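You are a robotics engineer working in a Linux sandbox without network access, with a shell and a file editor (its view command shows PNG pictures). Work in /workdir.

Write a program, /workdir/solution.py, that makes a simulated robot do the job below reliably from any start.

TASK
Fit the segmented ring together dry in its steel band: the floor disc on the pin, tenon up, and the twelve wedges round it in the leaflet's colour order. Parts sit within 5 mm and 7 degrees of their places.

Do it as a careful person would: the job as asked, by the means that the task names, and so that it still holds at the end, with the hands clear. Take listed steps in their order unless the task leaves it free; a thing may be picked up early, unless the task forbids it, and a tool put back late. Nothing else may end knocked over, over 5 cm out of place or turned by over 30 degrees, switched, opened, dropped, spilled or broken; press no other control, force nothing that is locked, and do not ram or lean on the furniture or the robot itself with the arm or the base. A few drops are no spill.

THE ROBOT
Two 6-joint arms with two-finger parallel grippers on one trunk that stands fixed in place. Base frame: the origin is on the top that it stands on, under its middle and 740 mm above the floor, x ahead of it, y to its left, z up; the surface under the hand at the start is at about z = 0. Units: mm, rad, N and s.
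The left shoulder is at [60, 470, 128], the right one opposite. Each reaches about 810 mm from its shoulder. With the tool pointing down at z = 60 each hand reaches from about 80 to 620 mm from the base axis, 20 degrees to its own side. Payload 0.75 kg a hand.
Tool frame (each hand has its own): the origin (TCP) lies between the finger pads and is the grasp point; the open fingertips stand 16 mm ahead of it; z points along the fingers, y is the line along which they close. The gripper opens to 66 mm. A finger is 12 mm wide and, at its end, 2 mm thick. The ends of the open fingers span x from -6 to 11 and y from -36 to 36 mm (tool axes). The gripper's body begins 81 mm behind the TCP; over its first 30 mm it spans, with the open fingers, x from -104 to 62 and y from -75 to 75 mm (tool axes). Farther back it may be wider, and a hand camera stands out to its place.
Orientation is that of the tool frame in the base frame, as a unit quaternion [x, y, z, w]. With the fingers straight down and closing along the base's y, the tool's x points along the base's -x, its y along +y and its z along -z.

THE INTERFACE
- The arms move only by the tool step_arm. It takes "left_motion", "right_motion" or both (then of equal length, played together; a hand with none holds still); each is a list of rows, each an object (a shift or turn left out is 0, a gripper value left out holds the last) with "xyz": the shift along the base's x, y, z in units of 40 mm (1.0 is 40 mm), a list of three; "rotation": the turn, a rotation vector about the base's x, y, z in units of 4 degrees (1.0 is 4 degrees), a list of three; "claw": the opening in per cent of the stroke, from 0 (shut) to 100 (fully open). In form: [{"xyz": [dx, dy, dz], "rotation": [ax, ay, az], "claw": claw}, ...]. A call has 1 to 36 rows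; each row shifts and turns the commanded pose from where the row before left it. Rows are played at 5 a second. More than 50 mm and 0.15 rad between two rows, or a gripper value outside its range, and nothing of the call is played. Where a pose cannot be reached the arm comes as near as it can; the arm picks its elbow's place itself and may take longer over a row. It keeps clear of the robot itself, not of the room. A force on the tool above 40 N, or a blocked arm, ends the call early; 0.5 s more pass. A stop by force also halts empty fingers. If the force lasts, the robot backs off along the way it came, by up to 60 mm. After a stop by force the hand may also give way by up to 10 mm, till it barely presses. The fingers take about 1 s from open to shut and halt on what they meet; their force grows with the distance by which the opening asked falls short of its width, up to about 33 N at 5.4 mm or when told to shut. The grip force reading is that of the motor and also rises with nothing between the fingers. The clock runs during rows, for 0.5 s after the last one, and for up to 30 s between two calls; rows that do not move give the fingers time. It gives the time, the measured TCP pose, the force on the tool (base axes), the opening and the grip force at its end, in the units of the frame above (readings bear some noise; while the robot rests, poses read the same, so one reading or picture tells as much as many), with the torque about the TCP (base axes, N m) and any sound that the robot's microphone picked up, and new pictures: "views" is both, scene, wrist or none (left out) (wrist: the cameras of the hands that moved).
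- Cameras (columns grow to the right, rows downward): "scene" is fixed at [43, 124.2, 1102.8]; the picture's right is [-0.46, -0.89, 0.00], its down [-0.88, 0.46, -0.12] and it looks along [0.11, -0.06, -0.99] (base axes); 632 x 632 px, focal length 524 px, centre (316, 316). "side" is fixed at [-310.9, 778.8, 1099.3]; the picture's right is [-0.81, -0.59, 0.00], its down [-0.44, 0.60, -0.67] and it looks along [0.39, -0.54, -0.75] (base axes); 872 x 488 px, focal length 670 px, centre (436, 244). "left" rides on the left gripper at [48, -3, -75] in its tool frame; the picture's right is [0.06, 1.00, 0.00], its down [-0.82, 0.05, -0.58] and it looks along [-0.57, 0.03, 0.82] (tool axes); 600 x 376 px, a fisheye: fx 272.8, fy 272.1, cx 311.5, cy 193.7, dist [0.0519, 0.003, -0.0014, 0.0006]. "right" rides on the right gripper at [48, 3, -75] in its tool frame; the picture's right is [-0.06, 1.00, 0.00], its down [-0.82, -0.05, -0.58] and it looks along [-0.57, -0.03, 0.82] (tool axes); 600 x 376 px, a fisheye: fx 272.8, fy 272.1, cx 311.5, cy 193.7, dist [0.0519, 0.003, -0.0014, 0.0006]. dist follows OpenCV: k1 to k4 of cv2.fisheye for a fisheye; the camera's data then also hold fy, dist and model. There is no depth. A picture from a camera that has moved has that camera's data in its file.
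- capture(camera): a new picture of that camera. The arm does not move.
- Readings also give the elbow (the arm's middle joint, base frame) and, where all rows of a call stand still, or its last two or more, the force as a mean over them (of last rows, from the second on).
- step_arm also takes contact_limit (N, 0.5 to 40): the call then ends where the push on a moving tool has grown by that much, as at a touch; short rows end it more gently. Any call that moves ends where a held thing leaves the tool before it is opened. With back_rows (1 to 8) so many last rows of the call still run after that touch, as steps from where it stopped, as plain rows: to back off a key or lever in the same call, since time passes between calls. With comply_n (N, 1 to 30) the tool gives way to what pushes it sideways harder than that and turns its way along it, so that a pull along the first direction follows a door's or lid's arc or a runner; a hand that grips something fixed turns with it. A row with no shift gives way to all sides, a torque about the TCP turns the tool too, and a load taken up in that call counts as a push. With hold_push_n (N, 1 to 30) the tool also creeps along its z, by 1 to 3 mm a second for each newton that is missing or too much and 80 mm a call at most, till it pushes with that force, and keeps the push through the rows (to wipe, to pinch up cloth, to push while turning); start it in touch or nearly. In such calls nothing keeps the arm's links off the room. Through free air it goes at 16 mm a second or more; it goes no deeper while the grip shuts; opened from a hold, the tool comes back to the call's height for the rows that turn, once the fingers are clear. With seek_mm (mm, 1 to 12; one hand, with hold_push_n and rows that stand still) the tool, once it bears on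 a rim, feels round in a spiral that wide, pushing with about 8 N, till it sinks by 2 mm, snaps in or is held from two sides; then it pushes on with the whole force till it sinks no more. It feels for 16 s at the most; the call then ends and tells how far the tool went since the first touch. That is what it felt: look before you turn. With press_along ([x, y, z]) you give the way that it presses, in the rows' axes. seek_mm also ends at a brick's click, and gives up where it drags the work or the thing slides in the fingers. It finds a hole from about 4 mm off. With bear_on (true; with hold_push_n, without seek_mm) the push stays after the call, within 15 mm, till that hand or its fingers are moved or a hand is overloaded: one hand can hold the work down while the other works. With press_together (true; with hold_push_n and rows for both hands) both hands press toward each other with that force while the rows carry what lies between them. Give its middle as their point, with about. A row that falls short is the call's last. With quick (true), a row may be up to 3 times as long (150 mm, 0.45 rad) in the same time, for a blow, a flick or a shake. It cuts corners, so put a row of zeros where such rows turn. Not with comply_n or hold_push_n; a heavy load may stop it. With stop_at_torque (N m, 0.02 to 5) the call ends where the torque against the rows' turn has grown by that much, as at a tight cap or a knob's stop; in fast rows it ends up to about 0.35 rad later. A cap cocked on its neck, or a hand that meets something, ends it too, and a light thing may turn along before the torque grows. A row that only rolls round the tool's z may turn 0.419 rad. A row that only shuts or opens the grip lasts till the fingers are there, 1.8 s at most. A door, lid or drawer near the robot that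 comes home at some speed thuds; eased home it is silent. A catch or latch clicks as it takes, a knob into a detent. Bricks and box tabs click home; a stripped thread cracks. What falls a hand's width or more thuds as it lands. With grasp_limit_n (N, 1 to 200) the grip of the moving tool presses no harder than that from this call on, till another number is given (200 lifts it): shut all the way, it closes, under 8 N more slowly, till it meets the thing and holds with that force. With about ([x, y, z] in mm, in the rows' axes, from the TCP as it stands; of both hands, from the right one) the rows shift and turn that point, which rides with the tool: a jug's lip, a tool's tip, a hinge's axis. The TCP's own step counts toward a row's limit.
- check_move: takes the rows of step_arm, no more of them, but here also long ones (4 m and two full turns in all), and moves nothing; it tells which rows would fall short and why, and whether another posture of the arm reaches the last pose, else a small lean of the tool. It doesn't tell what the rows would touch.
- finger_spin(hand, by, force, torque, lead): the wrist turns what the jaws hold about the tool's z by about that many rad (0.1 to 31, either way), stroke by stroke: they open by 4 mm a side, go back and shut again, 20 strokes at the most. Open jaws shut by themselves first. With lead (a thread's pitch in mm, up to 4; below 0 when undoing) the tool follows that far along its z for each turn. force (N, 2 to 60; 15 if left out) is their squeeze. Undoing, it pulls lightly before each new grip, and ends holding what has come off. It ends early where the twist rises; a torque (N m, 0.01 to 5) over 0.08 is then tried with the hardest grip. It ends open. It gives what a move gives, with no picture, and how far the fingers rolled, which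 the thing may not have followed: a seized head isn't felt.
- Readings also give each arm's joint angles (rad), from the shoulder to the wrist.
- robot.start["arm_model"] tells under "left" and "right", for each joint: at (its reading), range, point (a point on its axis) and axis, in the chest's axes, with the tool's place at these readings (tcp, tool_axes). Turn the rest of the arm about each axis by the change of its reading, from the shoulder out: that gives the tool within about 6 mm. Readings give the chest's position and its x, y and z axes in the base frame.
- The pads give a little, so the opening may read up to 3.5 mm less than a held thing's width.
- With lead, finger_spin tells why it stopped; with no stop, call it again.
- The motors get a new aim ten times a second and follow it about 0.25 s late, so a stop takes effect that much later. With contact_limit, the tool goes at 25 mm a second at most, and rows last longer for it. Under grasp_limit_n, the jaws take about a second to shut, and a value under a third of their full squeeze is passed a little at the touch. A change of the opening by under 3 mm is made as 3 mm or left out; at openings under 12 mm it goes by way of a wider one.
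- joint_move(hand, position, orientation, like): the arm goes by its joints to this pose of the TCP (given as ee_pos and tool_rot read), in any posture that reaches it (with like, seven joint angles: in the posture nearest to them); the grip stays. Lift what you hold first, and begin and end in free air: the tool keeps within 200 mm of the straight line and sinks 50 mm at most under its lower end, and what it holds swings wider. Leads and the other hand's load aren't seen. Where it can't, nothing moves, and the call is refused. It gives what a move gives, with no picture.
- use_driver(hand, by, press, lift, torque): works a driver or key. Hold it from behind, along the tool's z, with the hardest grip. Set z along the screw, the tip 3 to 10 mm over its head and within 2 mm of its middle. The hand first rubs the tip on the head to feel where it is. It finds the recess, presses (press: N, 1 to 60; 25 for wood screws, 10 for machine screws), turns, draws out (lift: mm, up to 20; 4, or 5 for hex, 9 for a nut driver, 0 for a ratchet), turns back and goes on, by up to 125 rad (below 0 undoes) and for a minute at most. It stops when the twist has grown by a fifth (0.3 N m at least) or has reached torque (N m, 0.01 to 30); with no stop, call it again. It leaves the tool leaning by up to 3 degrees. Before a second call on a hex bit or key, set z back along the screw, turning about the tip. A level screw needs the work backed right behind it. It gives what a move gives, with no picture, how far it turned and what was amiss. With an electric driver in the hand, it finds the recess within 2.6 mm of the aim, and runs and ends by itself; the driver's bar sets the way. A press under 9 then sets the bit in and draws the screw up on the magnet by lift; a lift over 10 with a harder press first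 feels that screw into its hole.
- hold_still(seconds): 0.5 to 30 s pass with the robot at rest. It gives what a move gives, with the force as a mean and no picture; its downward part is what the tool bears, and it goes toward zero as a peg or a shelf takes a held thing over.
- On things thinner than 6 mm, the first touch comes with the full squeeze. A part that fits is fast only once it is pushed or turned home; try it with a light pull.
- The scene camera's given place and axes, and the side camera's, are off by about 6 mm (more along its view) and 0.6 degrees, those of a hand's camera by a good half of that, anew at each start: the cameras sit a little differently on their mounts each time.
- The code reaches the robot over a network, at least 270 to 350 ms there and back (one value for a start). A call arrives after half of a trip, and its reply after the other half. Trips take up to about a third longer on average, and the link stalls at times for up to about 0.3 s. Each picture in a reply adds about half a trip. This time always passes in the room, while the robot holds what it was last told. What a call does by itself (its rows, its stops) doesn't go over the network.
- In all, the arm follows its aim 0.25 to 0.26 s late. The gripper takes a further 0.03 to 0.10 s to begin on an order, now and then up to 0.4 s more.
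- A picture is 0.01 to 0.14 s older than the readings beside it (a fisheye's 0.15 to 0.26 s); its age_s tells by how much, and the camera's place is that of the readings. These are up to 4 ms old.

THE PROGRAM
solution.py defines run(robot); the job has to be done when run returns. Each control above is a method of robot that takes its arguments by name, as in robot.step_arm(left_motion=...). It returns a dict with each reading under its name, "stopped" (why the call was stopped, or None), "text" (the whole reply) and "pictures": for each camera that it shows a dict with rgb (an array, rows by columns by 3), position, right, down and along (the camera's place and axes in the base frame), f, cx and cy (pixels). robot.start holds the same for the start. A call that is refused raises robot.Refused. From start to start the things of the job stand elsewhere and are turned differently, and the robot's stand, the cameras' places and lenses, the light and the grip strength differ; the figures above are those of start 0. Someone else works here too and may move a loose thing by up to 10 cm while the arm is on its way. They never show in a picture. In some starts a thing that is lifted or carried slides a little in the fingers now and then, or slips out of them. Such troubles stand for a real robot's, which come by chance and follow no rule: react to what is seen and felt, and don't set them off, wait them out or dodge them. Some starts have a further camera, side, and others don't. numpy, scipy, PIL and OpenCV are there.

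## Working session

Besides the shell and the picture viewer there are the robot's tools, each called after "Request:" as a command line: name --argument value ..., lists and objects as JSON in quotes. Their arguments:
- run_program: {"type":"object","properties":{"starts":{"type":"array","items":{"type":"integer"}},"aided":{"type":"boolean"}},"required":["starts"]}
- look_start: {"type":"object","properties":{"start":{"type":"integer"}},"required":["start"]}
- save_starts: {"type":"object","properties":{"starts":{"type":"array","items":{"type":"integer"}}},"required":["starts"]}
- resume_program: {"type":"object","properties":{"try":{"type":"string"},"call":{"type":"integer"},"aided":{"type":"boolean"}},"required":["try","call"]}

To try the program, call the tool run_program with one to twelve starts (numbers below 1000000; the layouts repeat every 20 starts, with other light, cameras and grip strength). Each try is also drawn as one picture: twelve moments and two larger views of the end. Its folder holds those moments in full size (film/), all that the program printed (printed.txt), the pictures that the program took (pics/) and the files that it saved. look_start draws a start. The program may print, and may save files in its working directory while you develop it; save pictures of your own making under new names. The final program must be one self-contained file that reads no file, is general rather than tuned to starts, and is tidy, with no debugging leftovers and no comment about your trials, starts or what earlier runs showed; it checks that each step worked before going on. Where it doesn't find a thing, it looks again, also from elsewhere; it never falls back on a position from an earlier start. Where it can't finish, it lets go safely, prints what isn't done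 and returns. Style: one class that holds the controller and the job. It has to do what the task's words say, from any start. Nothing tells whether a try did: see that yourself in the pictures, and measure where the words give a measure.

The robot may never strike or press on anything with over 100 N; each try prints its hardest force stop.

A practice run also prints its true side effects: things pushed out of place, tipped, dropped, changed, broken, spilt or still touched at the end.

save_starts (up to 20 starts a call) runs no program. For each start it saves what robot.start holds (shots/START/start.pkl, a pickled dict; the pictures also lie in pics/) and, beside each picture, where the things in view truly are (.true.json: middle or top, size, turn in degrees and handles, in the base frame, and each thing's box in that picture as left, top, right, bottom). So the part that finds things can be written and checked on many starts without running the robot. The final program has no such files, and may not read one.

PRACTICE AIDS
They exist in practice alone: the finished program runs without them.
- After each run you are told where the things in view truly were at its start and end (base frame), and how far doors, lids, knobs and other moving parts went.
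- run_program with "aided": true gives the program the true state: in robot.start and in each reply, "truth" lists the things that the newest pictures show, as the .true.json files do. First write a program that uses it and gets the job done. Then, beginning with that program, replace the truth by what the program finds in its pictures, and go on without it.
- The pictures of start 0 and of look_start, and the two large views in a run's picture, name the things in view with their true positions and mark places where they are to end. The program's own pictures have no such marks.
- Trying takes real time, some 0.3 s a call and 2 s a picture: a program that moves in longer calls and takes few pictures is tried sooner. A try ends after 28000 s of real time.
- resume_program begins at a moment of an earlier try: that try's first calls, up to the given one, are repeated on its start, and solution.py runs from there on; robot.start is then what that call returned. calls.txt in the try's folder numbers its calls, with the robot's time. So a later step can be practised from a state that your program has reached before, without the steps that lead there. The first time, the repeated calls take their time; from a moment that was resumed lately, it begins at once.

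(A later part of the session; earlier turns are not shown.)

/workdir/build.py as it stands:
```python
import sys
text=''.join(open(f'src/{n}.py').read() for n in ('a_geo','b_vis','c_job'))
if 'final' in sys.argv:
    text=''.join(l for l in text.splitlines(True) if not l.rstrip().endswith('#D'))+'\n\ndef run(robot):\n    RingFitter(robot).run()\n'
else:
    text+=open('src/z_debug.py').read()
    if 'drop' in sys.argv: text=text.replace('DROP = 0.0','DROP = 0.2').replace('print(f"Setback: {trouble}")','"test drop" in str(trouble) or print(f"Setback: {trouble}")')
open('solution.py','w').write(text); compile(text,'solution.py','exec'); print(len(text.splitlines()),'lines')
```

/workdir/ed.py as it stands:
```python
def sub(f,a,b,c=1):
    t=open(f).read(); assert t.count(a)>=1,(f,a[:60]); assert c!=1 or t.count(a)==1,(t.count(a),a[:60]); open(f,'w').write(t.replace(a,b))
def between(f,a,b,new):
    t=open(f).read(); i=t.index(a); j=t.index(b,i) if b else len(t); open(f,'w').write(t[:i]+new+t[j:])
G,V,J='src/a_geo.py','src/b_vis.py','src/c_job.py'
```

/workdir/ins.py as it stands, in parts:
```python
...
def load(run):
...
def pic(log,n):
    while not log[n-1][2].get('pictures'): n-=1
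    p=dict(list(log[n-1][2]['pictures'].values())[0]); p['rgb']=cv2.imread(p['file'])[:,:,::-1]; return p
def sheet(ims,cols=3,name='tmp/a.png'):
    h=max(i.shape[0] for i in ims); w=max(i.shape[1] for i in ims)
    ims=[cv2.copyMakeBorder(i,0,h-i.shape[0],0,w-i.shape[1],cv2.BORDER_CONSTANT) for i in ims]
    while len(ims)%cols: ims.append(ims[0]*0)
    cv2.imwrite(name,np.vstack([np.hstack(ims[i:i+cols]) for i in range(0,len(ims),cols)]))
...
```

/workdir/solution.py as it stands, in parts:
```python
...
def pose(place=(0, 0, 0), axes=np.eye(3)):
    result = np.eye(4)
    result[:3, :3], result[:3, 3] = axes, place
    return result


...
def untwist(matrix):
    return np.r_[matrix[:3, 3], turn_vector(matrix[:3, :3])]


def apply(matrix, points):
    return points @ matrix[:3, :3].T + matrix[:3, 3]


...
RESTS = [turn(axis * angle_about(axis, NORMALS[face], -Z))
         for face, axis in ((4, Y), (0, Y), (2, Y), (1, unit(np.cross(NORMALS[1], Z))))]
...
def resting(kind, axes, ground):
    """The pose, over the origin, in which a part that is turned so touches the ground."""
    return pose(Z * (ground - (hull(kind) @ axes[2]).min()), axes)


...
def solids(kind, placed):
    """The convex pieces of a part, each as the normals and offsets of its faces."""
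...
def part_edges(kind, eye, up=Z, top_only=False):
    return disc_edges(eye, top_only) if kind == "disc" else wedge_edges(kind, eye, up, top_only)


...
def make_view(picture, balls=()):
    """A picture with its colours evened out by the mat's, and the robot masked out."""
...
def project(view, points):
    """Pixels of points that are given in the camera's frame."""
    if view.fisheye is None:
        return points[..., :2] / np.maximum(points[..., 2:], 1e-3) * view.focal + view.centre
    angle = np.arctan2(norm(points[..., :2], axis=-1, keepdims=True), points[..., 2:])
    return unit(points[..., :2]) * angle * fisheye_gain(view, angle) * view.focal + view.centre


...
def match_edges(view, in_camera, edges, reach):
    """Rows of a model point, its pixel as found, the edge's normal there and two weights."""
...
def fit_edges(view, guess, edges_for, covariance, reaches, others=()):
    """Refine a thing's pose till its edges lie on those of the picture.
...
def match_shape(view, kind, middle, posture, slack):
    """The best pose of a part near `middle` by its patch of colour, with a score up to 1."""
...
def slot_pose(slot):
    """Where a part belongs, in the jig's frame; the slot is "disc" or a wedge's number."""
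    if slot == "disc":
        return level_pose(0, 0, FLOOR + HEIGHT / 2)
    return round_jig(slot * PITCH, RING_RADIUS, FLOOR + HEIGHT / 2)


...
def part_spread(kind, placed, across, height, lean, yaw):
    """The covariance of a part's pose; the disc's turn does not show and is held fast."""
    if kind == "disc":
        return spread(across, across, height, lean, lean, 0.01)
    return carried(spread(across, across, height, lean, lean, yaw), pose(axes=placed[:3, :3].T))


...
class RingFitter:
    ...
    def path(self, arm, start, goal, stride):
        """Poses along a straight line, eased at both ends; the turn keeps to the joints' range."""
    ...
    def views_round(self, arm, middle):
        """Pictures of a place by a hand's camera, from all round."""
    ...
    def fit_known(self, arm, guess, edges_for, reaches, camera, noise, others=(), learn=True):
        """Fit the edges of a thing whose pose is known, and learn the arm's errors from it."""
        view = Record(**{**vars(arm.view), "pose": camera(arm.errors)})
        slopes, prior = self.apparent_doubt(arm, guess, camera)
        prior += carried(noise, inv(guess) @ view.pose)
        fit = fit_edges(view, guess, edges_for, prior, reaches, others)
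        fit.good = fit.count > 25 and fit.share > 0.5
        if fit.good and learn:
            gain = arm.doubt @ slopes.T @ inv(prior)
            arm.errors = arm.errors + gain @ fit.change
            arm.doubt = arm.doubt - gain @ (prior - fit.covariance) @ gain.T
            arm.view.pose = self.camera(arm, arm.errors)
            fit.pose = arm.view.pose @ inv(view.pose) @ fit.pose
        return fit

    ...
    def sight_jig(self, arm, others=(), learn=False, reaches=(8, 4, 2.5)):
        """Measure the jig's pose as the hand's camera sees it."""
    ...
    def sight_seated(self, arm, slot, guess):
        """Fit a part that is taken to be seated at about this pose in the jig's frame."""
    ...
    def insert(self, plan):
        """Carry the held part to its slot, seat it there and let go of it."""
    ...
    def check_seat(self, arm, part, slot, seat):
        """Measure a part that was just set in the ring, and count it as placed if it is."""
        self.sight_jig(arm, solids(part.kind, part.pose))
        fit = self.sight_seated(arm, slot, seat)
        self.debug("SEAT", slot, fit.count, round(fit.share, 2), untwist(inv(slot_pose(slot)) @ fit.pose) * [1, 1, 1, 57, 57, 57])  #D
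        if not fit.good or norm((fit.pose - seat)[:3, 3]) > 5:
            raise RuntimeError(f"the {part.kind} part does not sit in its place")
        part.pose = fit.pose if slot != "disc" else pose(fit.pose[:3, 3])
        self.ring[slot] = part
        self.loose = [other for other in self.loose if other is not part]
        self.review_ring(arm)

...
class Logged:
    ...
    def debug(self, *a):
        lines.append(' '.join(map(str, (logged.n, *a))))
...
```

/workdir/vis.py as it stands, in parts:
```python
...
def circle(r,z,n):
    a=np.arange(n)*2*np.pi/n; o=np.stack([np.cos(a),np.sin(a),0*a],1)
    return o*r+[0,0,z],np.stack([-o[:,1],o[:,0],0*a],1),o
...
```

View /workdir/tmp/a.png

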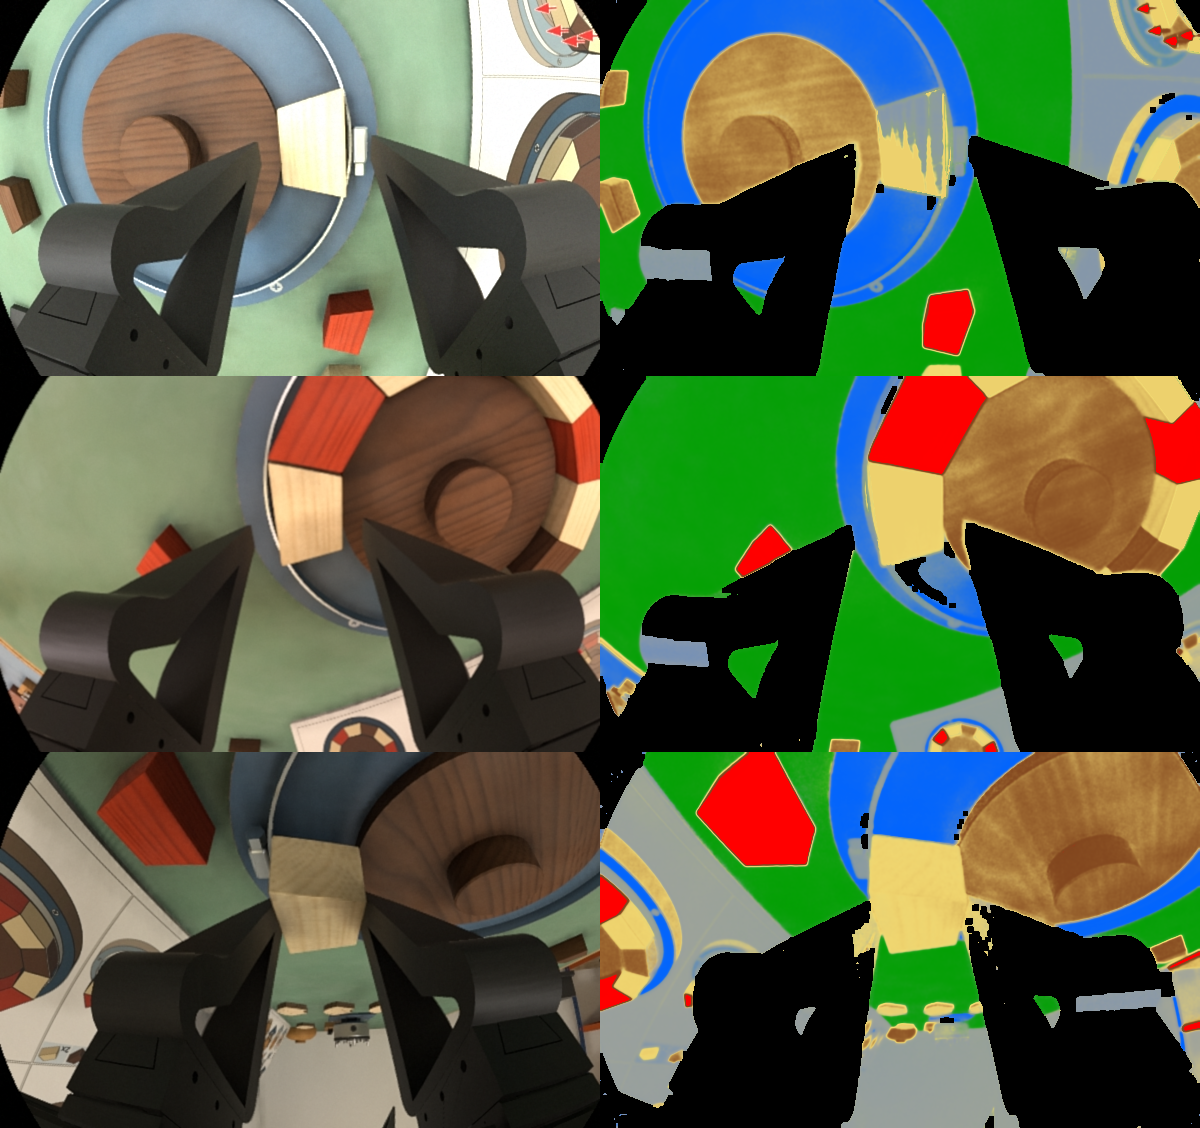

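```bash
cd /workdir && cat > tmp/e.py <<'EOF'
from ed import *
between(J,'        self.sight_jig(arm, solids(part.kind, part.pose))\n','        part.pose = fit.pose if slot != "disc"','''        for _ in [arm.view], *():
            pass
''')
between(J,'        for _ in [arm.view], *():','        part.pose = fit.pose if slot != "disc"','''        elsewhere = islice(self.views_round(arm, (self.jig @ seat)[:3, 3]), 1, 3)
        for _ in chain([arm.view], elsewhere):
            self.sight_jig(arm, solids(part.kind, part.pose))
            fit = self.sight_seated(arm, slot, seat)
            self.debug("SEAT", slot, fit.count, round(fit.share, 2), untwist(inv(slot_pose(slot)) @ fit.pose) * [1, 1, 1, 57, 57, 57])  #D
            if fit.good and norm((fit.pose - seat)[:3, 3]) < 5:
                break
        else:
            raise RuntimeError(f"the {part.kind} part does not sit in its place")
''')
sub(J,'''        elsewhere = islice(self.views_round(arm, (self.jig @ seat)[:3, 3]), 1, 3)
        for _ in chain([arm.view], elsewhere):
            self.sight_jig(arm, solids(part.kind, part.pose))
''','''        elsewhere = self.views_round(arm, (self.jig @ seat)[:3, 3])
        for look in range(4):
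            if look:
                next(elsewhere, None)
            self.sight_jig(arm, solids(part.kind, part.pose))
''')
sub(J,'fit.good = fit.count > 25 and fit.share > 0.5\n','fit.good = fit.count > 25 and fit.share > (0.5 if learn else 0.4)\n')
EOF
PYTHONPATH=. python3 tmp/e.py && python3 build.py && grep -n -A22 "def check_seat" solution.py && grep -h SEAT runs/01[89]*/debug.txt | awk '{print $5}' | sort -n | head -30 | tr '\n' ' '; echo; grep -h " jig" runs/01[89]*/debug.txt | awk '{print $4}' | sort -n | head -30 | tr '\n' ' '; echo;  grep -h " held" runs/01[89]*/debug.txt | awk '{print $4}' | sort -n | head -30 | tr '\n' ' '; echo; grep -h " near" runs/01[89]*/debug.txt | awk '{print $5}' | sort -n | head -30 | tr '\n' ' '; echo; grep -h INSPECT runs/01[89]*/debug.txt | awk '{printf "%.2f ", $NF}'; grep -c gone runs/01[89]*/debug.txt | grep -v ':0'; grep -c askew runs/01[89]*/debug.txt | grep -v ':0'
```

```text
1821 lines
1599:    def check_seat(self, arm, part, slot, seat):
1600-        """Measure a part that was just set in the ring, and count it as placed if it is."""
1601-        elsewhere = self.views_round(arm, (self.jig @ seat)[:3, 3])
1602-        for look in range(4):
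1603-            if look:
1604-                next(elsewhere, None)
1605-            self.sight_jig(arm, solids(part.kind, part.pose))
1606-            fit = self.sight_seated(arm, slot, seat)
1607-            self.debug("SEAT", slot, fit.count, round(fit.share, 2), untwist(inv(slot_pose(slot)) @ fit.pose) * [1, 1, 1, 57, 57, 57])  #D
1608-            if fit.good and norm((fit.pose - seat)[:3, 3]) < 5:
1609-                break
1610-        else:
1611-            raise RuntimeError(f"the {part.kind} part does not sit in its place")
1612-        part.pose = fit.pose if slot != "disc" else pose(fit.pose[:3, 3])
1613-        self.ring[slot] = part
1614-        self.loose = [other for other in self.loose if other is not part]
1615-        self.review_ring(arm)
1616-
1617-    # ------------------------------------------------------------ the whole job
1618-
1619-    def fill(self, slot):
1620-        """One move toward filling a slot: a part goes there, or to where it can be regrasped."""
1621-        plan = self.choose(slot)
0.44 0.47 0.7 0.7 0.73 0.73 0.75 0.75 0.75 0.76 0.76 0.76 0.76 0.77 0.77 0.77 0.78 0.79 0.79 0.79 0.79 0.8 0.8 0.8 0.81 0.81 0.83 0.83 0.83 0.84 
jig 0.49 0.49 0.5 0.53 0.54 0.56 0.56 0.57 0.58 0.58 0.59 0.59 0.59 0.6 0.6 0.62 0.62 0.62 0.63 0.63 0.63 0.63 0.63 0.63 0.63 0.64 0.64 0.64 0.65 
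left left 0.07 0.4 0.55 0.6 0.62 0.63 0.63 0.65 0.65 0.66 0.66 0.66 0.66 0.66 0.67 0.68 0.68 0.68 0.69 0.69 0.69 0.7 0.7 0.7 0.71 0.71 0.71 0.71 
0.65 0.69 0.72 0.72 0.74 0.75 0.76 0.77 0.77 0.78 0.78 0.83 0.85 0.86 0.86 0.86 0.87 0.88 0.88 0.88 0.88 0.89 0.89 0.89 0.9 0.9 0.91 0.91 0.91 0.92 
0.34 0.32 0.31 0.37 0.34 0.42 0.32 0.31 0.33 0.37 0.32 0.24 0.50 0.26 0.32 0.33 0.37 0.33 0.36 0.39 0.36 0.68 0.58 0.37 0.30 runs/019_start25/debug.txt:1
runs/019_start33/debug.txt:1
runs/018_start149/debug.txt:2
runs/019_start30/debug.txt:1
runs/019_start39/debug.txt:5
runs/019_start41/debug.txt:2
```

```bash
cd /workdir && for s in 25 33; do echo == $s; grep -v review runs/019_start$s/debug.txt | grep -B4 -A4 gone | cut -c1-130; done; echo == 30; grep -B3 -A5 askew runs/019_start30/debug.txt | cut -c1-130; grep INSPECT runs/019*/debug.txt | cut -c1-150 | tail -6; echo; grep -B2 -A3 askew runs/019_start41/debug.txt | cut -c1-130
```

```text
== 25
32 survey [('d', 375.0, 338.0, 0.92), ('w', 341.0, 184.0, 0.83), ('p', 132.0, -282.0, 0.82), ('p', 248.0, 328.0, 0.81), ('w', 137.
32 PLAN disc disc left 1 0 () [374.9 340.1  29. ] [303.9  21.6  46.8]
34  locate disc 0.75 96 1.0 [374.3 336.3  13.7]
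34 seen disc [374.3 336.3  13.7] 2.3 0 60.0 0.11152114909320471
35  gone 0 0.0
36 PLAN disc disc left 1 0 () [372.  335.1  30.7] [303.9  21.6  46.8]
38  locate disc 0.67 87 0.98 [423.9 295.8  14.1]
38 seen disc [423.9 295.8  14.1] 64.0 0 60.0 0.11039143968961171
38 PLAN disc disc left 1 8 () [420.3 293.8  30.7] [304.6  22.9  46.3]
== 33
33 survey [('d', 485.0, 288.0, 0.9), ('p', 435.0, 167.0, 0.79), ('p', 472.0, -191.0, 0.78), ('w', 208.0, -170.0, 0.76), ('w', 416.
33 PLAN disc disc left 1 0 () [485.4 290.6  29. ] [316.2 -32.6  46.8]
35  locate disc 0.7 89 0.99 [485.8 288.3  15.8]
35 seen disc [485.8 288.3  15.8] 3.8 1 60.0 0.1089958346094035
36  gone 1 0.014146943198813126
37 PLAN disc disc left 1 8 () [485.7 284.2  32.3] [316.2 -31.1  46.3]
38  locate disc 0.54 72 0.96 [419.4 323.3  14.7]
38 seen disc [419.4 323.3  14.7] 75.1 1 60.0 0.10177890350555821
38 PLAN disc disc left 1 -8 () [419.9 324.2  31.9] [316.7 -35.9  47. ]
== 30
124   review 4 51 0.98 [ 0.5  1.4  0.2  0.  -0.   0.3]
124 PLAN 5 5 left 1 0 () [116.7 201.9  29. ] [236.   10.8  46.8]
126  locate walnut 0.84 61 0.69 [115.2 203.2  10. ]
126  askew 0.84 61 0.69 [115.2 203.2  10. ] 0
126 seen walnut [115.2 203.2  10. ] 2.4 2 45.8 0.11735340595543055
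127  near 24 72 0.87 [ 1.1  1.2 -0.6 -0.2 -0.3  0.1]
128  near 0 77 0.95 [ 0.4  0.2 -0.4 -0.2 -0.4  0.4]
131 gripped 29.0
131  held 67 0.97 [-0.   0.9  0.7  0.5  0.1 -0.1]
runs/019_start33/debug.txt:239 INSPECT [-0.2  0.4 -0.1 -0.2  1.3  0.   0.1 -0.2 -0.9 -1.7 -1.4 -1.8  1. ] 10 0.38515049557662817
runs/019_start35/debug.txt:237 INSPECT [-0.2  1.3  0.7 -0.   0.2  0.1 -0.2 -0.5 -1.  -0.8  0.4 -0.5 -0.6] 8 0.3621069414847211
runs/019_start39/debug.txt:291 INSPECT [-0.  -0.2 -0.6 -1.  -1.3 -1.9 -2.1 -2.1 -1.5 -2.1 -2.8 -3.4  0.5] 10 0.6847665417975319
runs/019_start39/debug.txt:310 INSPECT [-0.  -0.4 -0.9 -1.2 -1.1 -2.  -2.2 -2.2 -1.5 -2.2 -2.8  0.4  0.4] 9 0.5767912850403871
runs/019_start41/debug.txt:289 INSPECT [ 0.1  1.4  1.2  0.3 -0.  -0.4 -0.7 -1.  -1.  -0.8 -1.5 -0.5  1.8] 11 0.36719579210769104
runs/019_start49/debug.txt:229 INSPECT [-0.3  0.9  0.5  0.3  0.2 -0.  -0.5 -1.  -1.4 -1.  -0.6 -1.   1.1] 7 0.303190176083003

86 PLAN 1 1 right -1 0 () [ 166.7 -115.3   29. ] [ 414.5 -142.9   46.8]
88  locate walnut 0.85 62 0.7 [ 165.9 -116.    10.4]
88  askew 0.85 67 0.76 [ 161.2 -113.3   27.3] 86
88 seen walnut [ 161.2 -113.3   27.3] 19.4 115 45.8 inf
88 PLAN 1 None left 1 -32 (0,) [ 159.2 -109.3   43.7] False
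92  locate walnut 0.85 95 0.99 [ 164.2 -118.1   11.7]
--
234 PLAN 9 9 right -1 0 () [ 166.8 -115.2   29. ] [ 340.8 -264.4   46.8]
236  locate walnut 0.85 64 0.73 [ 165.6 -116.3   10.5]
236  askew 0.85 66 0.74 [ 161.  -113.5   27.1] 86
236 seen walnut [ 161.  -113.5   27.1] 19.3 114 45.8 inf
236 PLAN 9 None left 1 -32 (0,) [ 158.7 -109.5   43.5] False
240  locate walnut 0.85 96 1.0 [ 164.4 -118.7   12.3]
```

```bash
cd /workdir && for r in '01[124]' '01[89]'; do for k in walnut maple padauk; do echo $r $k $(grep -h "locate $k" runs/$r*/debug.txt | awk '$4>0.6{print $6}' | sort -n | awk '{a[NR]=$1}END{print NR, a[1],a[2],a[3],a[4],a[int(NR*.1)+1],a[int(NR*.25)],a[int(NR/2)]}'); done; done; python3 - <<'EOF'
import sys,pickle; sys.path.insert(0,'.')
from ins import *
import solution as S
from numpy.linalg import inv
ims=[]
for run,n in (('41',88),('30',126)):
    st,log=load('runs/019_start'+run); p=pic(log,n); v=S.make_view(p)
    s=pickle.load(open(f'runs/019_start{run}/log.pkl','rb'))[2][n]; v.pose=s[1]
    g=s[7]['pose']; m=S.match_shape(v,'walnut',g[:2,3],S.resting('walnut',S.RESTS[0],0),15)
    ef=lambda eye:S.part_edges('walnut',eye)
    f=S.fit_edges(v,m.pose,ef,S.part_spread('walnut',m.pose,5,3,1,8),(10,6,3,2))
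    rows=S.match_edges(v,inv(v.pose)@f.pose,ef(S.apply(inv(f.pose),v.pose[:3,3])),2)
    c=S.project(v,S.apply(inv(v.pose),f.pose[:3,3])).astype(int); x0,y0=max(c[0]-60,0),max(c[1]-50,0)
    im=np.clip(v.rgb[:,:,::-1]*1.3,0,255).astype(np.uint8); im=cv2.resize(im[y0:y0+100,x0:x0+120],None,fx=5,fy=5,interpolation=cv2.INTER_CUBIC)
    px=S.project(v,S.apply(inv(v.pose)@f.pose,rows[:,:3]))
    for q,r in zip(px,rows):
        ok=r[7]>0 and abs((q-r[3:5])@r[5:7])<1.2
        cv2.circle(im,(int((q[0]-x0+.5)*5),int((q[1]-y0+.5)*5)),2,(0,255,0) if ok else (0,0,255) if r[7]==0 else (255,0,0),-1)
    ims.append(im)
sheet(ims,2)
EOF
```

```text
01[124] walnut 107 0.0 0.25 0.39 0.44 0.53 0.74 0.97
01[124] maple 149 0.0 0.0 0.0 0.0 0.45 0.93 0.99
01[124] padauk 75 0.24 0.28 0.53 0.6 0.91 0.97 0.99
01[89] walnut 84 0.69 0.7 0.73 0.75 0.8 0.94 0.97
01[89] maple 160 0.72 0.86 0.88 0.9 0.94 0.97 1.0
01[89] padauk 72 0.82 0.86 0.88 0.89 0.94 0.98 1.0
```

View /workdir/tmp/a.png

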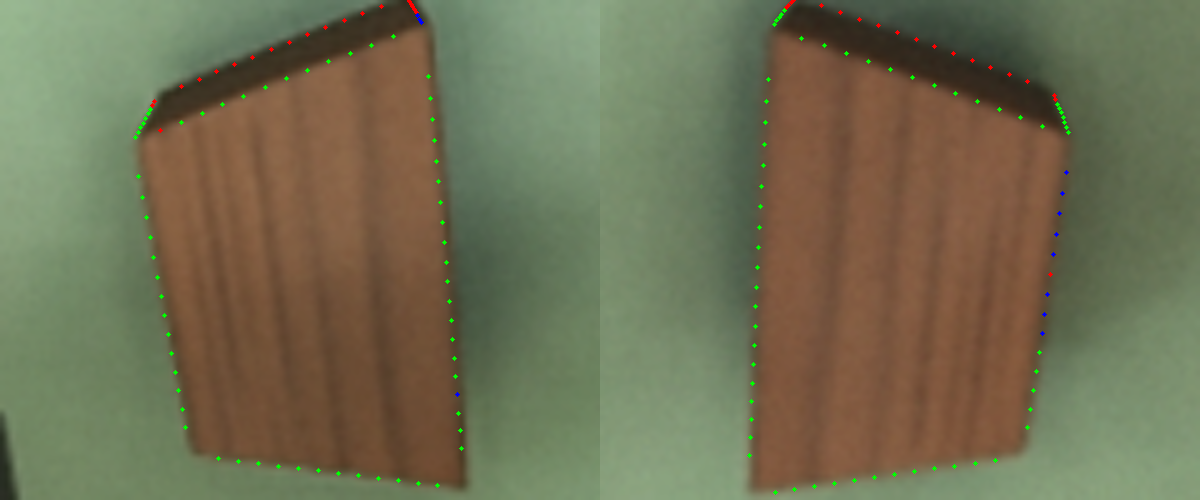

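```bash
cd /workdir && python3 build.py drop
```

```text
1821 lines
```

Request:
run_program --starts '[40,42,43,44,46,47,51,56]' --aided false

```text
start 40: the program ran to its end; ended at 797 s after 321 calls; force stops 0; side effects: none; picture: runs/020_start40/film.png
truly, at the start (base frame, mm): walnut floor disc middle [416.0, 352.0, 12.0], turned -89.0 degrees; maple wedge middle [389.0, -200.0, 12.0], turned -177.0 degrees; padauk wedge middle [127.0, -208.0, 12.0], turned 32.0 degrees; walnut wedge middle [213.0, -225.0, 12.0], turned -1.0 degrees; maple wedge middle [486.0, -274.0, 12.0], turned -16.0 degrees; padauk wedge middle [314.0, -109.0, 12.0], turned -25.0 degrees; walnut wedge middle [238.0, -335.0, 12.0], turned -12.0 degrees; maple wedge middle [431.0, -54.0, 12.0], turned -178.0 degrees; maple wedge middle [298.0, -212.0, 12.0], turned -112.0 degrees; walnut wedge middle [122.0, 307.0, 12.0], turned 111.0 degrees; maple wedge middle [67.0, 109.0, 12.0], turned 141.0 degrees; maple wedge middle [135.0, -30.0, 12.0], turned -99.0 degrees; padauk wedge middle [403.0, 183.0, 12.0], turned 57.0 degrees; leaflet middle [582.0, 22.0, 133.0], turned -93.0 degrees
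truly, at the end (base frame, mm): walnut floor disc middle [308.0, 70.0, 30.0], turned -91.0 degrees; maple wedge middle [347.0, -2.0, 30.0], turned -151.0 degrees; padauk wedge middle [236.0, 30.0, 30.0], turned 119.0 degrees; walnut wedge middle [237.0, 112.0, 30.0], turned 60.0 degrees; maple wedge middle [266.0, 0.0, 30.0], turned 149.0 degrees; padauk wedge middle [378.0, 29.0, 30.0], turned -121.0 degrees; walnut wedge middle [307.0, -13.0, 30.0], turned 179.0 degrees; maple wedge middle [391.0, 70.0, 30.0], turned -90.0 degrees; maple wedge middle [225.0, 71.0, 30.0], turned 89.0 degrees; walnut wedge middle [380.0, 111.0, 30.0], turned -59.0 degrees; maple wedge middle [267.0, 141.0, 30.0], turned 30.0 degrees; maple wedge middle [350.0, 141.0, 30.0], turned -29.0 degrees; padauk wedge middle [308.0, 152.0, 30.0], turned 0.0 degrees; small plywood quarter middle [241.0, 600.0, 6.0], turned -90.0 degrees; small plywood quarter middle [346.0, 600.0, 6.0], turned -90.0 degrees; t-nut board middle [288.0, -665.0, 9.0], turned -90.0 degrees
The ring is fitted.
placed 13 drops 4 cpu 32

start 42: the program ran to its end; ended at 920 s after 356 calls; force stops 0; side effects: none; picture: runs/020_start42/film.png
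truly, at the start (base frame, mm): walnut floor disc middle [514.0, 305.0, 12.0], turned -30.0 degrees; maple wedge middle [188.0, 93.0, 12.0], turned 103.0 degrees; padauk wedge middle [157.0, -292.0, 12.0], turned -40.0 degrees; walnut wedge middle [426.0, -145.0, 12.0], turned 35.0 degrees; maple wedge middle [494.0, -130.0, 12.0], turned 86.0 degrees; padauk wedge middle [479.0, -56.0, 12.0], turned 89.0 degrees; walnut wedge middle [401.0, -294.0, 12.0], turned 33.0 degrees; maple wedge middle [439.0, -219.0, 12.0], turned -23.0 degrees; maple wedge middle [526.0, -328.0, 12.0], turned 136.0 degrees; walnut wedge middle [264.0, 170.0, 12.0], turned 9.0 degrees; maple wedge middle [301.0, 249.0, 12.0], turned 78.0 degrees; maple wedge middle [188.0, -72.0, 12.0], turned 52.0 degrees; padauk wedge middle [252.0, 365.0, 12.0], turned -133.0 degrees; leaflet middle [643.0, -40.0, 133.0], turned -90.0 degrees
truly, at the end (base frame, mm): walnut floor disc middle [358.0, 20.0, 30.0], turned 69.0 degrees; maple wedge middle [441.0, 20.0, 30.0], turned -90.0 degrees; padauk wedge middle [286.0, -21.0, 30.0], turned 120.0 degrees; walnut wedge middle [357.0, -62.0, 30.0], turned 180.0 degrees; maple wedge middle [398.0, -52.0, 30.0], turned -150.0 degrees; padauk wedge middle [359.0, 103.0, 30.0], turned 0.0 degrees; walnut wedge middle [287.0, 63.0, 30.0], turned 60.0 degrees; maple wedge middle [317.0, -50.0, 30.0], turned 150.0 degrees; maple wedge middle [277.0, 21.0, 30.0], turned 90.0 degrees; walnut wedge middle [430.0, 61.0, 30.0], turned -60.0 degrees; maple wedge middle [318.0, 92.0, 30.0], turned 30.0 degrees; maple wedge middle [399.0, 90.0, 30.0], turned -30.0 degrees; padauk wedge middle [430.0, -22.0, 30.0], turned -120.0 degrees; small plywood quarter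 middle [291.0, 550.0, 6.0], turned -90.0 degrees; small plywood quarter middle [396.0, 550.0, 6.0], turned -90.0 degrees; small plywood quarter middle [501.0, 540.0, 6.0], turned -90.0 degrees
The ring is fitted.
placed 13 drops 4 cpu 54

start 43: the program ran to its end; ended at 1315 s after 442 calls; force stops 0; side effects: none; picture: runs/020_start43/film.png
truly, at the start (base frame, mm): walnut floor disc middle [550.0, 354.0, 12.0], turned -108.0 degrees; maple wedge middle [105.0, 84.0, 12.0], turned 118.0 degrees; padauk wedge middle [331.0, -264.0, 12.0], turned -113.0 degrees; walnut wedge middle [442.0, -202.0, 12.0], turned -44.0 degrees; maple wedge middle [230.0, -72.0, 12.0], turned 15.0 degrees; padauk wedge middle [455.0, 53.0, 12.0], turned 84.0 degrees; walnut wedge middle [145.0, -129.0, 12.0], turned 41.0 degrees; maple wedge middle [418.0, -99.0, 12.0], turned 9.0 degrees; maple wedge middle [360.0, -196.0, 12.0], turned 18.0 degrees; walnut wedge middle [351.0, 242.0, 12.0], turned 0.0 degrees; maple wedge middle [239.0, 230.0, 12.0], turned -9.0 degrees; maple wedge middle [297.0, 422.0, 12.0], turned -7.0 degrees; padauk wedge middle [263.0, 304.0, 12.0], turned -158.0 degrees; leaflet middle [589.0, 5.0, 133.0], turned -89.0 degrees; small plywood quarter middle [451.0, 590.0, 6.0], turned -90.0 degrees; small plywood quarter middle [346.0, 600.0, 6.0], turned -90.0 degrees
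truly, at the end (base frame, mm): walnut floor disc middle [308.0, 70.0, 30.0], turned -31.0 degrees; maple wedge middle [265.0, 141.0, 30.0], turned 31.0 degrees; padauk wedge middle [238.0, 25.0, 30.0], turned 123.0 degrees; walnut wedge middle [236.0, 110.0, 30.0], turned 61.0 degrees; maple wedge middle [351.0, -1.0, 30.0], turned -148.0 degrees; padauk wedge middle [306.0, 153.0, 30.0], turned 2.0 degrees; walnut wedge middle [310.0, -13.0, 30.0], turned -178.0 degrees; maple wedge middle [226.0, 66.0, 30.0], turned 93.0 degrees; maple wedge middle [269.0, -3.0, 30.0], turned 152.0 degrees; walnut wedge middle [378.0, 115.0, 30.0], turned -57.0 degrees; maple wedge middle [391.0, 74.0, 30.0], turned -87.0 degrees; maple wedge middle [347.0, 143.0, 30.0], turned -28.0 degrees; padauk wedge middle [380.0, 30.0, 30.0], turned -119.0 degrees; small plywood quarter middle [241.0, 600.0, 6.0], turned -90.0 degrees; small plywood quarter middle [346.0, 600.0, 6.0], turned -90.0 degrees; t-nut board middle [288.0, -665.0, 9.0], turned -90.0 degrees
The ring is fitted.
placed 13 drops 4 cpu 191

start 44: the program ran to its end; ended at 878 s after 336 calls; force stops 0; side effects: none; picture: runs/020_start44/film.png
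truly, at the start (base frame, mm): walnut floor disc middle [510.0, 340.0, 12.0], turned -53.0 degrees; maple wedge middle [370.0, -233.0, 12.0], turned -18.0 degrees; padauk wedge middle [239.0, -186.0, 12.0], turned -56.0 degrees; walnut wedge middle [273.0, -108.0, 12.0], turned -108.0 degrees; maple wedge middle [448.0, -87.0, 12.0], turned -157.0 degrees; padauk wedge middle [507.0, 45.0, 12.0], turned 95.0 degrees; walnut wedge middle [346.0, -100.0, 12.0], turned -30.0 degrees; maple wedge middle [439.0, -320.0, 12.0], turned -94.0 degrees; maple wedge middle [273.0, -255.0, 12.0], turned -15.0 degrees; walnut wedge middle [97.0, 244.0, 12.0], turned -115.0 degrees; maple wedge middle [232.0, 236.0, 12.0], turned 9.0 degrees; maple wedge middle [163.0, 20.0, 12.0], turned 64.0 degrees; padauk wedge middle [308.0, 261.0, 12.0], turned -14.0 degrees; leaflet middle [651.0, 3.0, 133.0], turned -90.0 degrees
truly, at the end (base frame, mm): walnut floor disc middle [358.0, 70.0, 30.0], turned -53.0 degrees; maple wedge middle [318.0, -2.0, 30.0], turned 151.0 degrees; padauk wedge middle [288.0, 27.0, 30.0], turned 121.0 degrees; walnut wedge middle [288.0, 110.0, 30.0], turned 61.0 degrees; maple wedge middle [400.0, -1.0, 30.0], turned -150.0 degrees; padauk wedge middle [430.0, 29.0, 30.0], turned 60.0 degrees; walnut wedge middle [359.0, -13.0, 30.0], turned -179.0 degrees; maple wedge middle [276.0, 68.0, 30.0], turned 91.0 degrees; maple wedge middle [318.0, 140.0, 30.0], turned -149.0 degrees; walnut wedge middle [429.0, 112.0, 30.0], turned -59.0 degrees; maple wedge middle [440.0, 71.0, 30.0], turned -89.0 degrees; maple wedge middle [399.0, 142.0, 30.0], turned -29.0 degrees; padauk wedge middle [358.0, 152.0, 30.0], turned 1.0 degrees; small plywood quarter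 middle [291.0, 600.0, 6.0], turned -90.0 degrees; small plywood quarter middle [396.0, 600.0, 6.0], turned -90.0 degrees; t-nut board middle [338.0, -665.0, 9.0], turned -90.0 degrees
The ring is fitted.
placed 13 drops 4 cpu 45

start 46: the program ran to its end; ended at 907 s after 339 calls; force stops 0; side effects: none; picture: runs/020_start46/film.png
truly, at the start (base frame, mm): walnut floor disc middle [479.0, 390.0, 12.0], turned -175.0 degrees; maple wedge middle [306.0, 245.0, 12.0], turned 107.0 degrees; padauk wedge middle [191.0, -169.0, 12.0], turned 103.0 degrees; walnut wedge middle [216.0, -270.0, 12.0], turned 14.0 degrees; maple wedge middle [439.0, -32.0, 12.0], turned -108.0 degrees; padauk wedge middle [174.0, -39.0, 12.0], turned 165.0 degrees; walnut wedge middle [402.0, -209.0, 12.0], turned -3.0 degrees; maple wedge middle [406.0, -286.0, 12.0], turned 147.0 degrees; maple wedge middle [351.0, -92.0, 12.0], turned 85.0 degrees; walnut wedge middle [398.0, 241.0, 12.0], turned -102.0 degrees; maple wedge middle [201.0, 195.0, 12.0], turned 35.0 degrees; maple wedge middle [125.0, 296.0, 12.0], turned 103.0 degrees; padauk wedge middle [340.0, 323.0, 12.0], turned 144.0 degrees; leaflet middle [585.0, 18.0, 133.0], turned -91.0 degrees
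truly, at the end (base frame, mm): walnut floor disc middle [308.0, 70.0, 30.0], turned -84.0 degrees; maple wedge middle [389.0, 69.0, 30.0], turned -90.0 degrees; padauk wedge middle [238.0, 31.0, 30.0], turned 120.0 degrees; walnut wedge middle [307.0, -12.0, 30.0], turned 179.0 degrees; maple wedge middle [267.0, 0.0, 30.0], turned 149.0 degrees; padauk wedge middle [308.0, 152.0, 30.0], turned 0.0 degrees; walnut wedge middle [237.0, 112.0, 30.0], turned 59.0 degrees; maple wedge middle [349.0, -2.0, 30.0], turned 29.0 degrees; maple wedge middle [226.0, 71.0, 30.0], turned 90.0 degrees; walnut wedge middle [379.0, 112.0, 30.0], turned 120.0 degrees; maple wedge middle [268.0, 141.0, 30.0], turned 30.0 degrees; maple wedge middle [349.0, 141.0, 30.0], turned -30.0 degrees; padauk wedge middle [379.0, 28.0, 30.0], turned -120.0 degrees; small plywood quarter middle [241.0, 600.0, 6.0], turned -90.0 degrees; small plywood quarter middle [346.0, 600.0, 6.0], turned -90.0 degrees; small plywood quarter middle [451.0, 590.0, 6.0], turned -90.0 degrees
Setback: the fingers do not get round the padauk part
Setback: the fingers do not get round the padauk part
Setback: the fingers do not get round the padauk part
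Setback: the fingers do not get round the padauk part
The ring is fitted.
placed 13 drops 4 cpu 75

start 47: the program ran to its end; ended at 1075 s after 423 calls; force stops 0; side effects: none; picture: runs/020_start47/film.png
truly, at the start (base frame, mm): walnut floor disc middle [494.0, 297.0, 12.0], turned -22.0 degrees; maple wedge middle [137.0, -46.0, 12.0], turned -174.0 degrees; padauk wedge middle [122.0, -172.0, 12.0], turned 147.0 degrees; walnut wedge middle [501.0, -100.0, 12.0], turned -147.0 degrees; maple wedge middle [399.0, -225.0, 12.0], turned -180.0 degrees; padauk wedge middle [473.0, -232.0, 12.0], turned -32.0 degrees; walnut wedge middle [324.0, -206.0, 12.0], turned 2.0 degrees; maple wedge middle [301.0, -341.0, 12.0], turned -27.0 degrees; maple wedge middle [420.0, -377.0, 12.0], turned 128.0 degrees; walnut wedge middle [370.0, 142.0, 12.0], turned 87.0 degrees; maple wedge middle [351.0, 281.0, 12.0], turned 174.0 degrees; maple wedge middle [491.0, 119.0, 12.0], turned 11.0 degrees; padauk wedge middle [298.0, 123.0, 12.0], turned -118.0 degrees; small plywood quarter middle [396.0, 500.0, 6.0], turned -90.0 degrees; small plywood quarter middle [501.0, 490.0, 6.0], turned -90.0 degrees; small plywood quarter middle [291.0, 500.0, 6.0], turned -90.0 degrees
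truly, at the end (base frame, mm): walnut floor disc middle [358.0, -30.0, 30.0], turned 83.0 degrees; maple wedge middle [400.0, -99.0, 30.0], turned -149.0 degrees; padauk wedge middle [286.0, -70.0, 30.0], turned 119.0 degrees; walnut wedge middle [429.0, 12.0, 30.0], turned -59.0 degrees; maple wedge middle [316.0, -101.0, 30.0], turned 150.0 degrees; padauk wedge middle [358.0, 53.0, 30.0], turned 0.0 degrees; walnut wedge middle [287.0, 12.0, 30.0], turned 60.0 degrees; maple wedge middle [276.0, -29.0, 30.0], turned 90.0 degrees; maple wedge middle [441.0, -29.0, 30.0], turned -89.0 degrees; walnut wedge middle [358.0, -111.0, 30.0], turned -179.0 degrees; maple wedge middle [317.0, 42.0, 30.0], turned 30.0 degrees; maple wedge middle [399.0, 41.0, 30.0], turned -29.0 degrees; padauk wedge middle [431.0, -70.0, 30.0], turned 61.0 degrees; small plywood quarter middle [291.0, 500.0, 6.0], turned -90.0 degrees; small plywood quarter middle [396.0, 500.0, 6.0], turned -90.0 degrees; small plywood quarter middle [501.0, 490.0, 6.0], turned -90.0 degrees
Setback: the jig does not show in the hand's picture
The ring is fitted.
placed 13 drops 4 cpu 88

start 51: the program ran to its end; ended at 1607 s after 409 calls; force stops 0; side effects: none; picture: runs/020_start51/film.png
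truly, at the start (base frame, mm): walnut floor disc middle [353.0, 314.0, 12.0], turned 90.0 degrees; maple wedge middle [243.0, -154.0, 12.0], turned -171.0 degrees; padauk wedge middle [467.0, -329.0, 12.0], turned 171.0 degrees; walnut wedge middle [206.0, -355.0, 12.0], turned 10.0 degrees; maple wedge middle [265.0, -418.0, 12.0], turned -31.0 degrees; padauk wedge middle [121.0, -164.0, 12.0], turned -46.0 degrees; walnut wedge middle [296.0, -230.0, 12.0], turned -33.0 degrees; maple wedge middle [448.0, -195.0, 12.0], turned -155.0 degrees; maple wedge middle [152.0, -257.0, 12.0], turned 104.0 degrees; walnut wedge middle [146.0, 162.0, 12.0], turned 41.0 degrees; maple wedge middle [185.0, 301.0, 12.0], turned -82.0 degrees; maple wedge middle [154.0, -103.0, 12.0], turned 1.0 degrees; padauk wedge middle [337.0, 144.0, 12.0], turned 94.0 degrees; leaflet middle [597.0, -46.0, 133.0], turned -91.0 degrees; small plywood quarter middle [346.0, 500.0, 6.0], turned -90.0 degrees; small plywood quarter middle [241.0, 500.0, 6.0], turned -90.0 degrees
truly, at the end (base frame, mm): walnut floor disc middle [308.0, -30.0, 30.0], turned 89.0 degrees; maple wedge middle [344.0, -102.0, 30.0], turned -154.0 degrees; padauk wedge middle [234.0, -67.0, 30.0], turned 117.0 degrees; walnut wedge middle [303.0, -111.0, 30.0], turned 177.0 degrees; maple wedge middle [269.0, 43.0, 30.0], turned 28.0 degrees; padauk wedge middle [377.0, -75.0, 30.0], turned 57.0 degrees; walnut wedge middle [238.0, 14.0, 30.0], turned 58.0 degrees; maple wedge middle [389.0, -34.0, 30.0], turned -93.0 degrees; maple wedge middle [225.0, -26.0, 30.0], turned 87.0 degrees; walnut wedge middle [382.0, 8.0, 30.0], turned -63.0 degrees; maple wedge middle [354.0, 39.0, 30.0], turned -33.0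 degrees; maple wedge middle [262.0, -99.0, 30.0], turned 147.0 degrees; padauk wedge middle [311.0, 51.0, 30.0], turned 179.0 degrees; small plywood quarter middle [241.0, 500.0, 6.0], turned -90.0 degrees; small plywood quarter middle [346.0, 500.0, 6.0], turned -90.0 degrees; small plywood quarter middle [451.0, 490.0, 6.0], turned -90.0 degrees
Setback: the padauk part is not in the fingers
Not done. All parts are in the ring, but it has not passed its check.
placed 13 drops 2 cpu 592

start 56: the program ran to its end; ended at 924 s after 369 calls; force stops 0; side effects: none; picture: runs/020_start56/film.png
truly, at the start (base frame, mm): walnut floor disc middle [429.0, 365.0, 12.0], turned -88.0 degrees; maple wedge middle [440.0, -317.0, 12.0], turned -108.0 degrees; padauk wedge middle [119.0, -288.0, 12.0], turned 36.0 degrees; walnut wedge middle [117.0, -186.0, 12.0], turned 101.0 degrees; maple wedge middle [66.0, -78.0, 12.0], turned -55.0 degrees; padauk wedge middle [401.0, -88.0, 12.0], turned -101.0 degrees; walnut wedge middle [220.0, -323.0, 12.0], turned 85.0 degrees; maple wedge middle [372.0, -221.0, 12.0], turned 59.0 degrees; maple wedge middle [227.0, -160.0, 12.0], turned -49.0 degrees; walnut wedge middle [330.0, 240.0, 12.0], turned -13.0 degrees; maple wedge middle [105.0, 135.0, 12.0], turned -168.0 degrees; maple wedge middle [405.0, -11.0, 12.0], turned -90.0 degrees; padauk wedge middle [253.0, 273.0, 12.0], turned -103.0 degrees; leaflet middle [536.0, -1.0, 133.0], turned -90.0 degrees; small plywood quarter middle [401.0, 540.0, 6.0], turned -90.0 degrees; small plywood quarter middle [296.0, 550.0, 6.0], turned -90.0 degrees
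truly, at the end (base frame, mm): walnut floor disc middle [258.0, 20.0, 30.0], turned -2.0 degrees; maple wedge middle [176.0, 22.0, 30.0], turned 90.0 degrees; padauk wedge middle [186.0, -19.0, 30.0], turned 120.0 degrees; walnut wedge middle [256.0, -63.0, 30.0], turned 178.0 degrees; maple wedge middle [297.0, -53.0, 30.0], turned 28.0 degrees; padauk wedge middle [328.0, -21.0, 30.0], turned -120.0 degrees; walnut wedge middle [188.0, 63.0, 30.0], turned 60.0 degrees; maple wedge middle [216.0, -51.0, 30.0], turned 148.0 degrees; maple wedge middle [218.0, 92.0, 30.0], turned 29.0 degrees; walnut wedge middle [330.0, 61.0, 30.0], turned -61.0 degrees; maple wedge middle [339.0, 19.0, 30.0], turned -90.0 degrees; maple wedge middle [300.0, 91.0, 30.0], turned -31.0 degrees; padauk wedge middle [259.0, 103.0, 30.0], turned -1.0 degrees; small plywood quarter middle [296.0, 550.0, 6.0], turned -90.0 degrees; small plywood quarter middle [191.0, 550.0, 6.0], turned -90.0 degrees; small plywood quarter middle [401.0, 540.0, 6.0], turned -90.0 degrees
The ring is fitted.
placed 13 drops 4 cpu 67
```

```bash
cd /workdir && grep -E "PLAN|SEAT|TROUBLE|INSPECT|survey|errors" runs/020_start51/debug.txt | cut -c1-135 | head -110
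```

```text
15 errors 7 [  4.1 -16.   -0.2] [ 0.2  0.3  0.4  2.  -0.2 -0.3  1.  -0.9  2.3] [-1.1  0.2  1.5]
29 errors 7 [-2.4 -1.5 -0.7] [ 0.1 -0.3 -0.2  0.9  0.4 -0.1 -1.6  0.7 -2.8] [-2.2  2.1 -2.8]
32 survey [('d', 348.0, 311.0, 0.92), ('p', 331.0, 142.0, 0.79), ('p', 457.0, -334.0, 0.79), ('w', 140.0, 161.0, 0.77), ('w', 196.0, -3
32 PLAN disc disc left 1 0 () [347.8 313.9  29. ] [299.8 -30.4  46.8]
46 SEAT disc 84 0.99 [ 0.1  0.1 -0.   0.1  0.  -0. ]
46 PLAN 0 0 right 1 -8 () [ 439.6 -198.7   29.2] [381.7 -32.7  47. ]
62 SEAT 0 53 0.98 [-0.1  1.   0.1  0.  -0.   1.1]
62 PLAN 1 1 left -1 0 () [141.6 162.3  29. ] [372.3   5.3  46.8]
78 SEAT 1 50 0.94 [-0.6  0.6 -0.1  0.  -0.   1.1]
78 PLAN 2 2 left -1 0 () [179.8 298.5  29. ] [343.5  36.5  46.8]
92 SEAT 2 58 1.0 [-0.9  0.2  0.1 -0.  -0.   0.6]
92 PLAN 3 3 left -1 0 () [331.  144.4  29. ] [303.   49.1  46.8]
102 TROUBLE the left arm stopped: test drop
106 PLAN 3 3 left -1 8 () [251.5 139.3  27.7] [304.5  49.1  46.3]
120 SEAT 3 44 0.98 [-0.3  2.1 -0.  -0.   0.   0.4]
120 PLAN 4 4 right 1 0 () [ 237.9 -156.8   29. ] [257.2  37.3  46.8]
124 PLAN 4 4 right 1 0 () [ 252.5 -421.4   29. ] [257.2  37.3  46.8]
138 SEAT 4 55 0.98 [-0.3 -0.1  0.1  0.  -0.   0.4]
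138 PLAN 5 5 right -1 0 () [ 288.1 -234.9   29. ] [230.4  10.9  46.8]
153 SEAT 5 40 0.77 [-0.8  0.6 -0.   0.  -0.   0.1]
153 PLAN 6 6 right -1 0 () [ 141.2 -258.2   29. ] [217.8 -29.7  46.8]
167 SEAT 6 54 0.95 [-1.  -0.2  0.2 -0.   0.  -0. ]
167 PLAN 7 7 right -1 0 () [ 113.7 -168.6   29. ] [227.1 -71.1  46.8]
177 TROUBLE the right arm stopped: test drop
182 PLAN 7 7 right 1 0 () [ 459.1 -333.8   29. ] [229.6 -75.4  46.8]
196 SEAT 7 52 0.96 [-0.4 -0.5 -0.1 -0.   0.  -0.3]
196 PLAN 8 8 right -1 0 () [ 148.4 -105.3   29. ] [ 256.  -102.3   46.8]
210 SEAT 8 49 0.96 [-1.2 -0.4  0.2 -0.  -0.  -0.3]
210 PLAN 9 9 right 1 0 () [ 193.8 -358.4   29. ] [ 301.5 -114.9   46.8]
224 SEAT 9 53 0.96 [-0.9 -1.3  0.1  0.  -0.  -0.5]
224 PLAN 10 10 right -1 0 () [ 239.  -161.5   28.8] [ 337.9 -105.5   46.8]
226 PLAN 10 10 right 1 0 () [ 246.3 -161.1   29.2] [ 342.3 -103.    46.8]
240 SEAT 10 54 0.96 [-1.4 -0.3  0.2  0.  -0.  -0.4]
240 PLAN 11 11 right 1 0 () [ 205.7 -200.1   27.1] [371.7 -72.3  46.8]
254 SEAT 11 54 0.93 [ 0.7 -0.3  0.2  0.  -0.  -0.1]
259 INSPECT [-0.2  0.8  1.2  0.7  0.1 -0.5 -0.9 -1.2 -0.6 -1.4 -1.6 -0.   1.3] 0 1.0
268 SEAT 0 54 0.95 [-0.7  0.7  0.1 -0.   0.   0.6]
273 PLAN 3 3 left 1 0 () [297.7  49.6  46.9] [298.   49.1  46.8]
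278 PLAN 3 None left 1 32 (0,) [312.5  61.6  61.2] False
283 PLAN 3 None right -1 -32 (0,) [303.8  49.9  81.2] False
287 PLAN 3 3 left 1 0 () [296.7  46.1  51.7] [298.   49.1  46.8]
295 PLAN 3 None left -1 -24 (0,) [303.2  53.6  68.6] False
303 survey [('p', 310.0, 50.0, 0.6)]
303 PLAN 3 3 left -1 0 () [312.8  49.6  46.8] [303.   49.1  46.8]
305 PLAN 3 None left 1 -24 (0,) [299.4  54.8  63.7] False
311 PLAN 3 3 left 1 0 () [303.2  50.4  50.4] [298.   49.1  46.8]
312 PLAN 3 None left 1 8 (2,) [306.6  51.3  61.6] False
316 PLAN 3 None left 1 -32 (0,) [304.9  57.4  81.8] False
320 PLAN 3 3 left -1 0 () [307.8  50.6  52.5] [303.   49.1  46.8]
322 PLAN 3 None left -1 24 (0,) [300.2  59.4  61.6] False
324 PLAN 3 None left -1 -32 (0,) [303.1  57.1  67.7] False
332 survey [('p', 310.0, 50.0, 0.6)]
332 PLAN 3 3 left -1 0 () [312.8  49.8  46.8] [303.   49.1  46.8]
334 PLAN 3 None left 1 -24 (0,) [299.7  55.1  61.5] False
340 PLAN 3 3 left 1 0 () [303.4  50.6  50.1] [298.   49.1  46.8]
341 PLAN 3 None left 1 8 (2,) [306.8  51.4  62.4] False
345 PLAN 3 None left 1 -32 (0,) [304.5  57.5  81.2] False
351 PLAN 3 3 left -1 0 () [308.4  50.1  50.5] [303.   49.1  46.8]
352 PLAN 3 None left -1 32 (0,) [300.5  60.5  60.1] False
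354 PLAN 3 None left -1 -32 (0,) [303.2  57.4  64. ] False
362 survey [('p', 310.0, 50.0, 0.6)]
362 PLAN 3 3 left -1 0 () [312.8  49.8  46.8] [303.   49.1  46.8]
364 PLAN 3 None left 1 -24 (0,) [299.3  54.8  62.4] False
370 PLAN 3 3 left 1 0 () [303.1  50.3  50.8] [298.   49.1  46.8]
375 PLAN 3 3 left -1 0 () [308.5  50.1  50.4] [303.   49.1  46.8]
378 PLAN 3 3 left 1 0 () [303.5  50.2  49.7] [298.   49.1  46.8]
380 PLAN 3 None left 1 0 (2,) [308.1  50.   63. ] False
390 TROUBLE the padauk part is not in the fingers
392 PLAN 3 3 left 1 8 () [300.5  50.   46.6] [296.5  49.1  46.3]
406 SEAT 3 37 0.97 [-0.7 -2.3 -0.  -0.   0.  -1.1]
```

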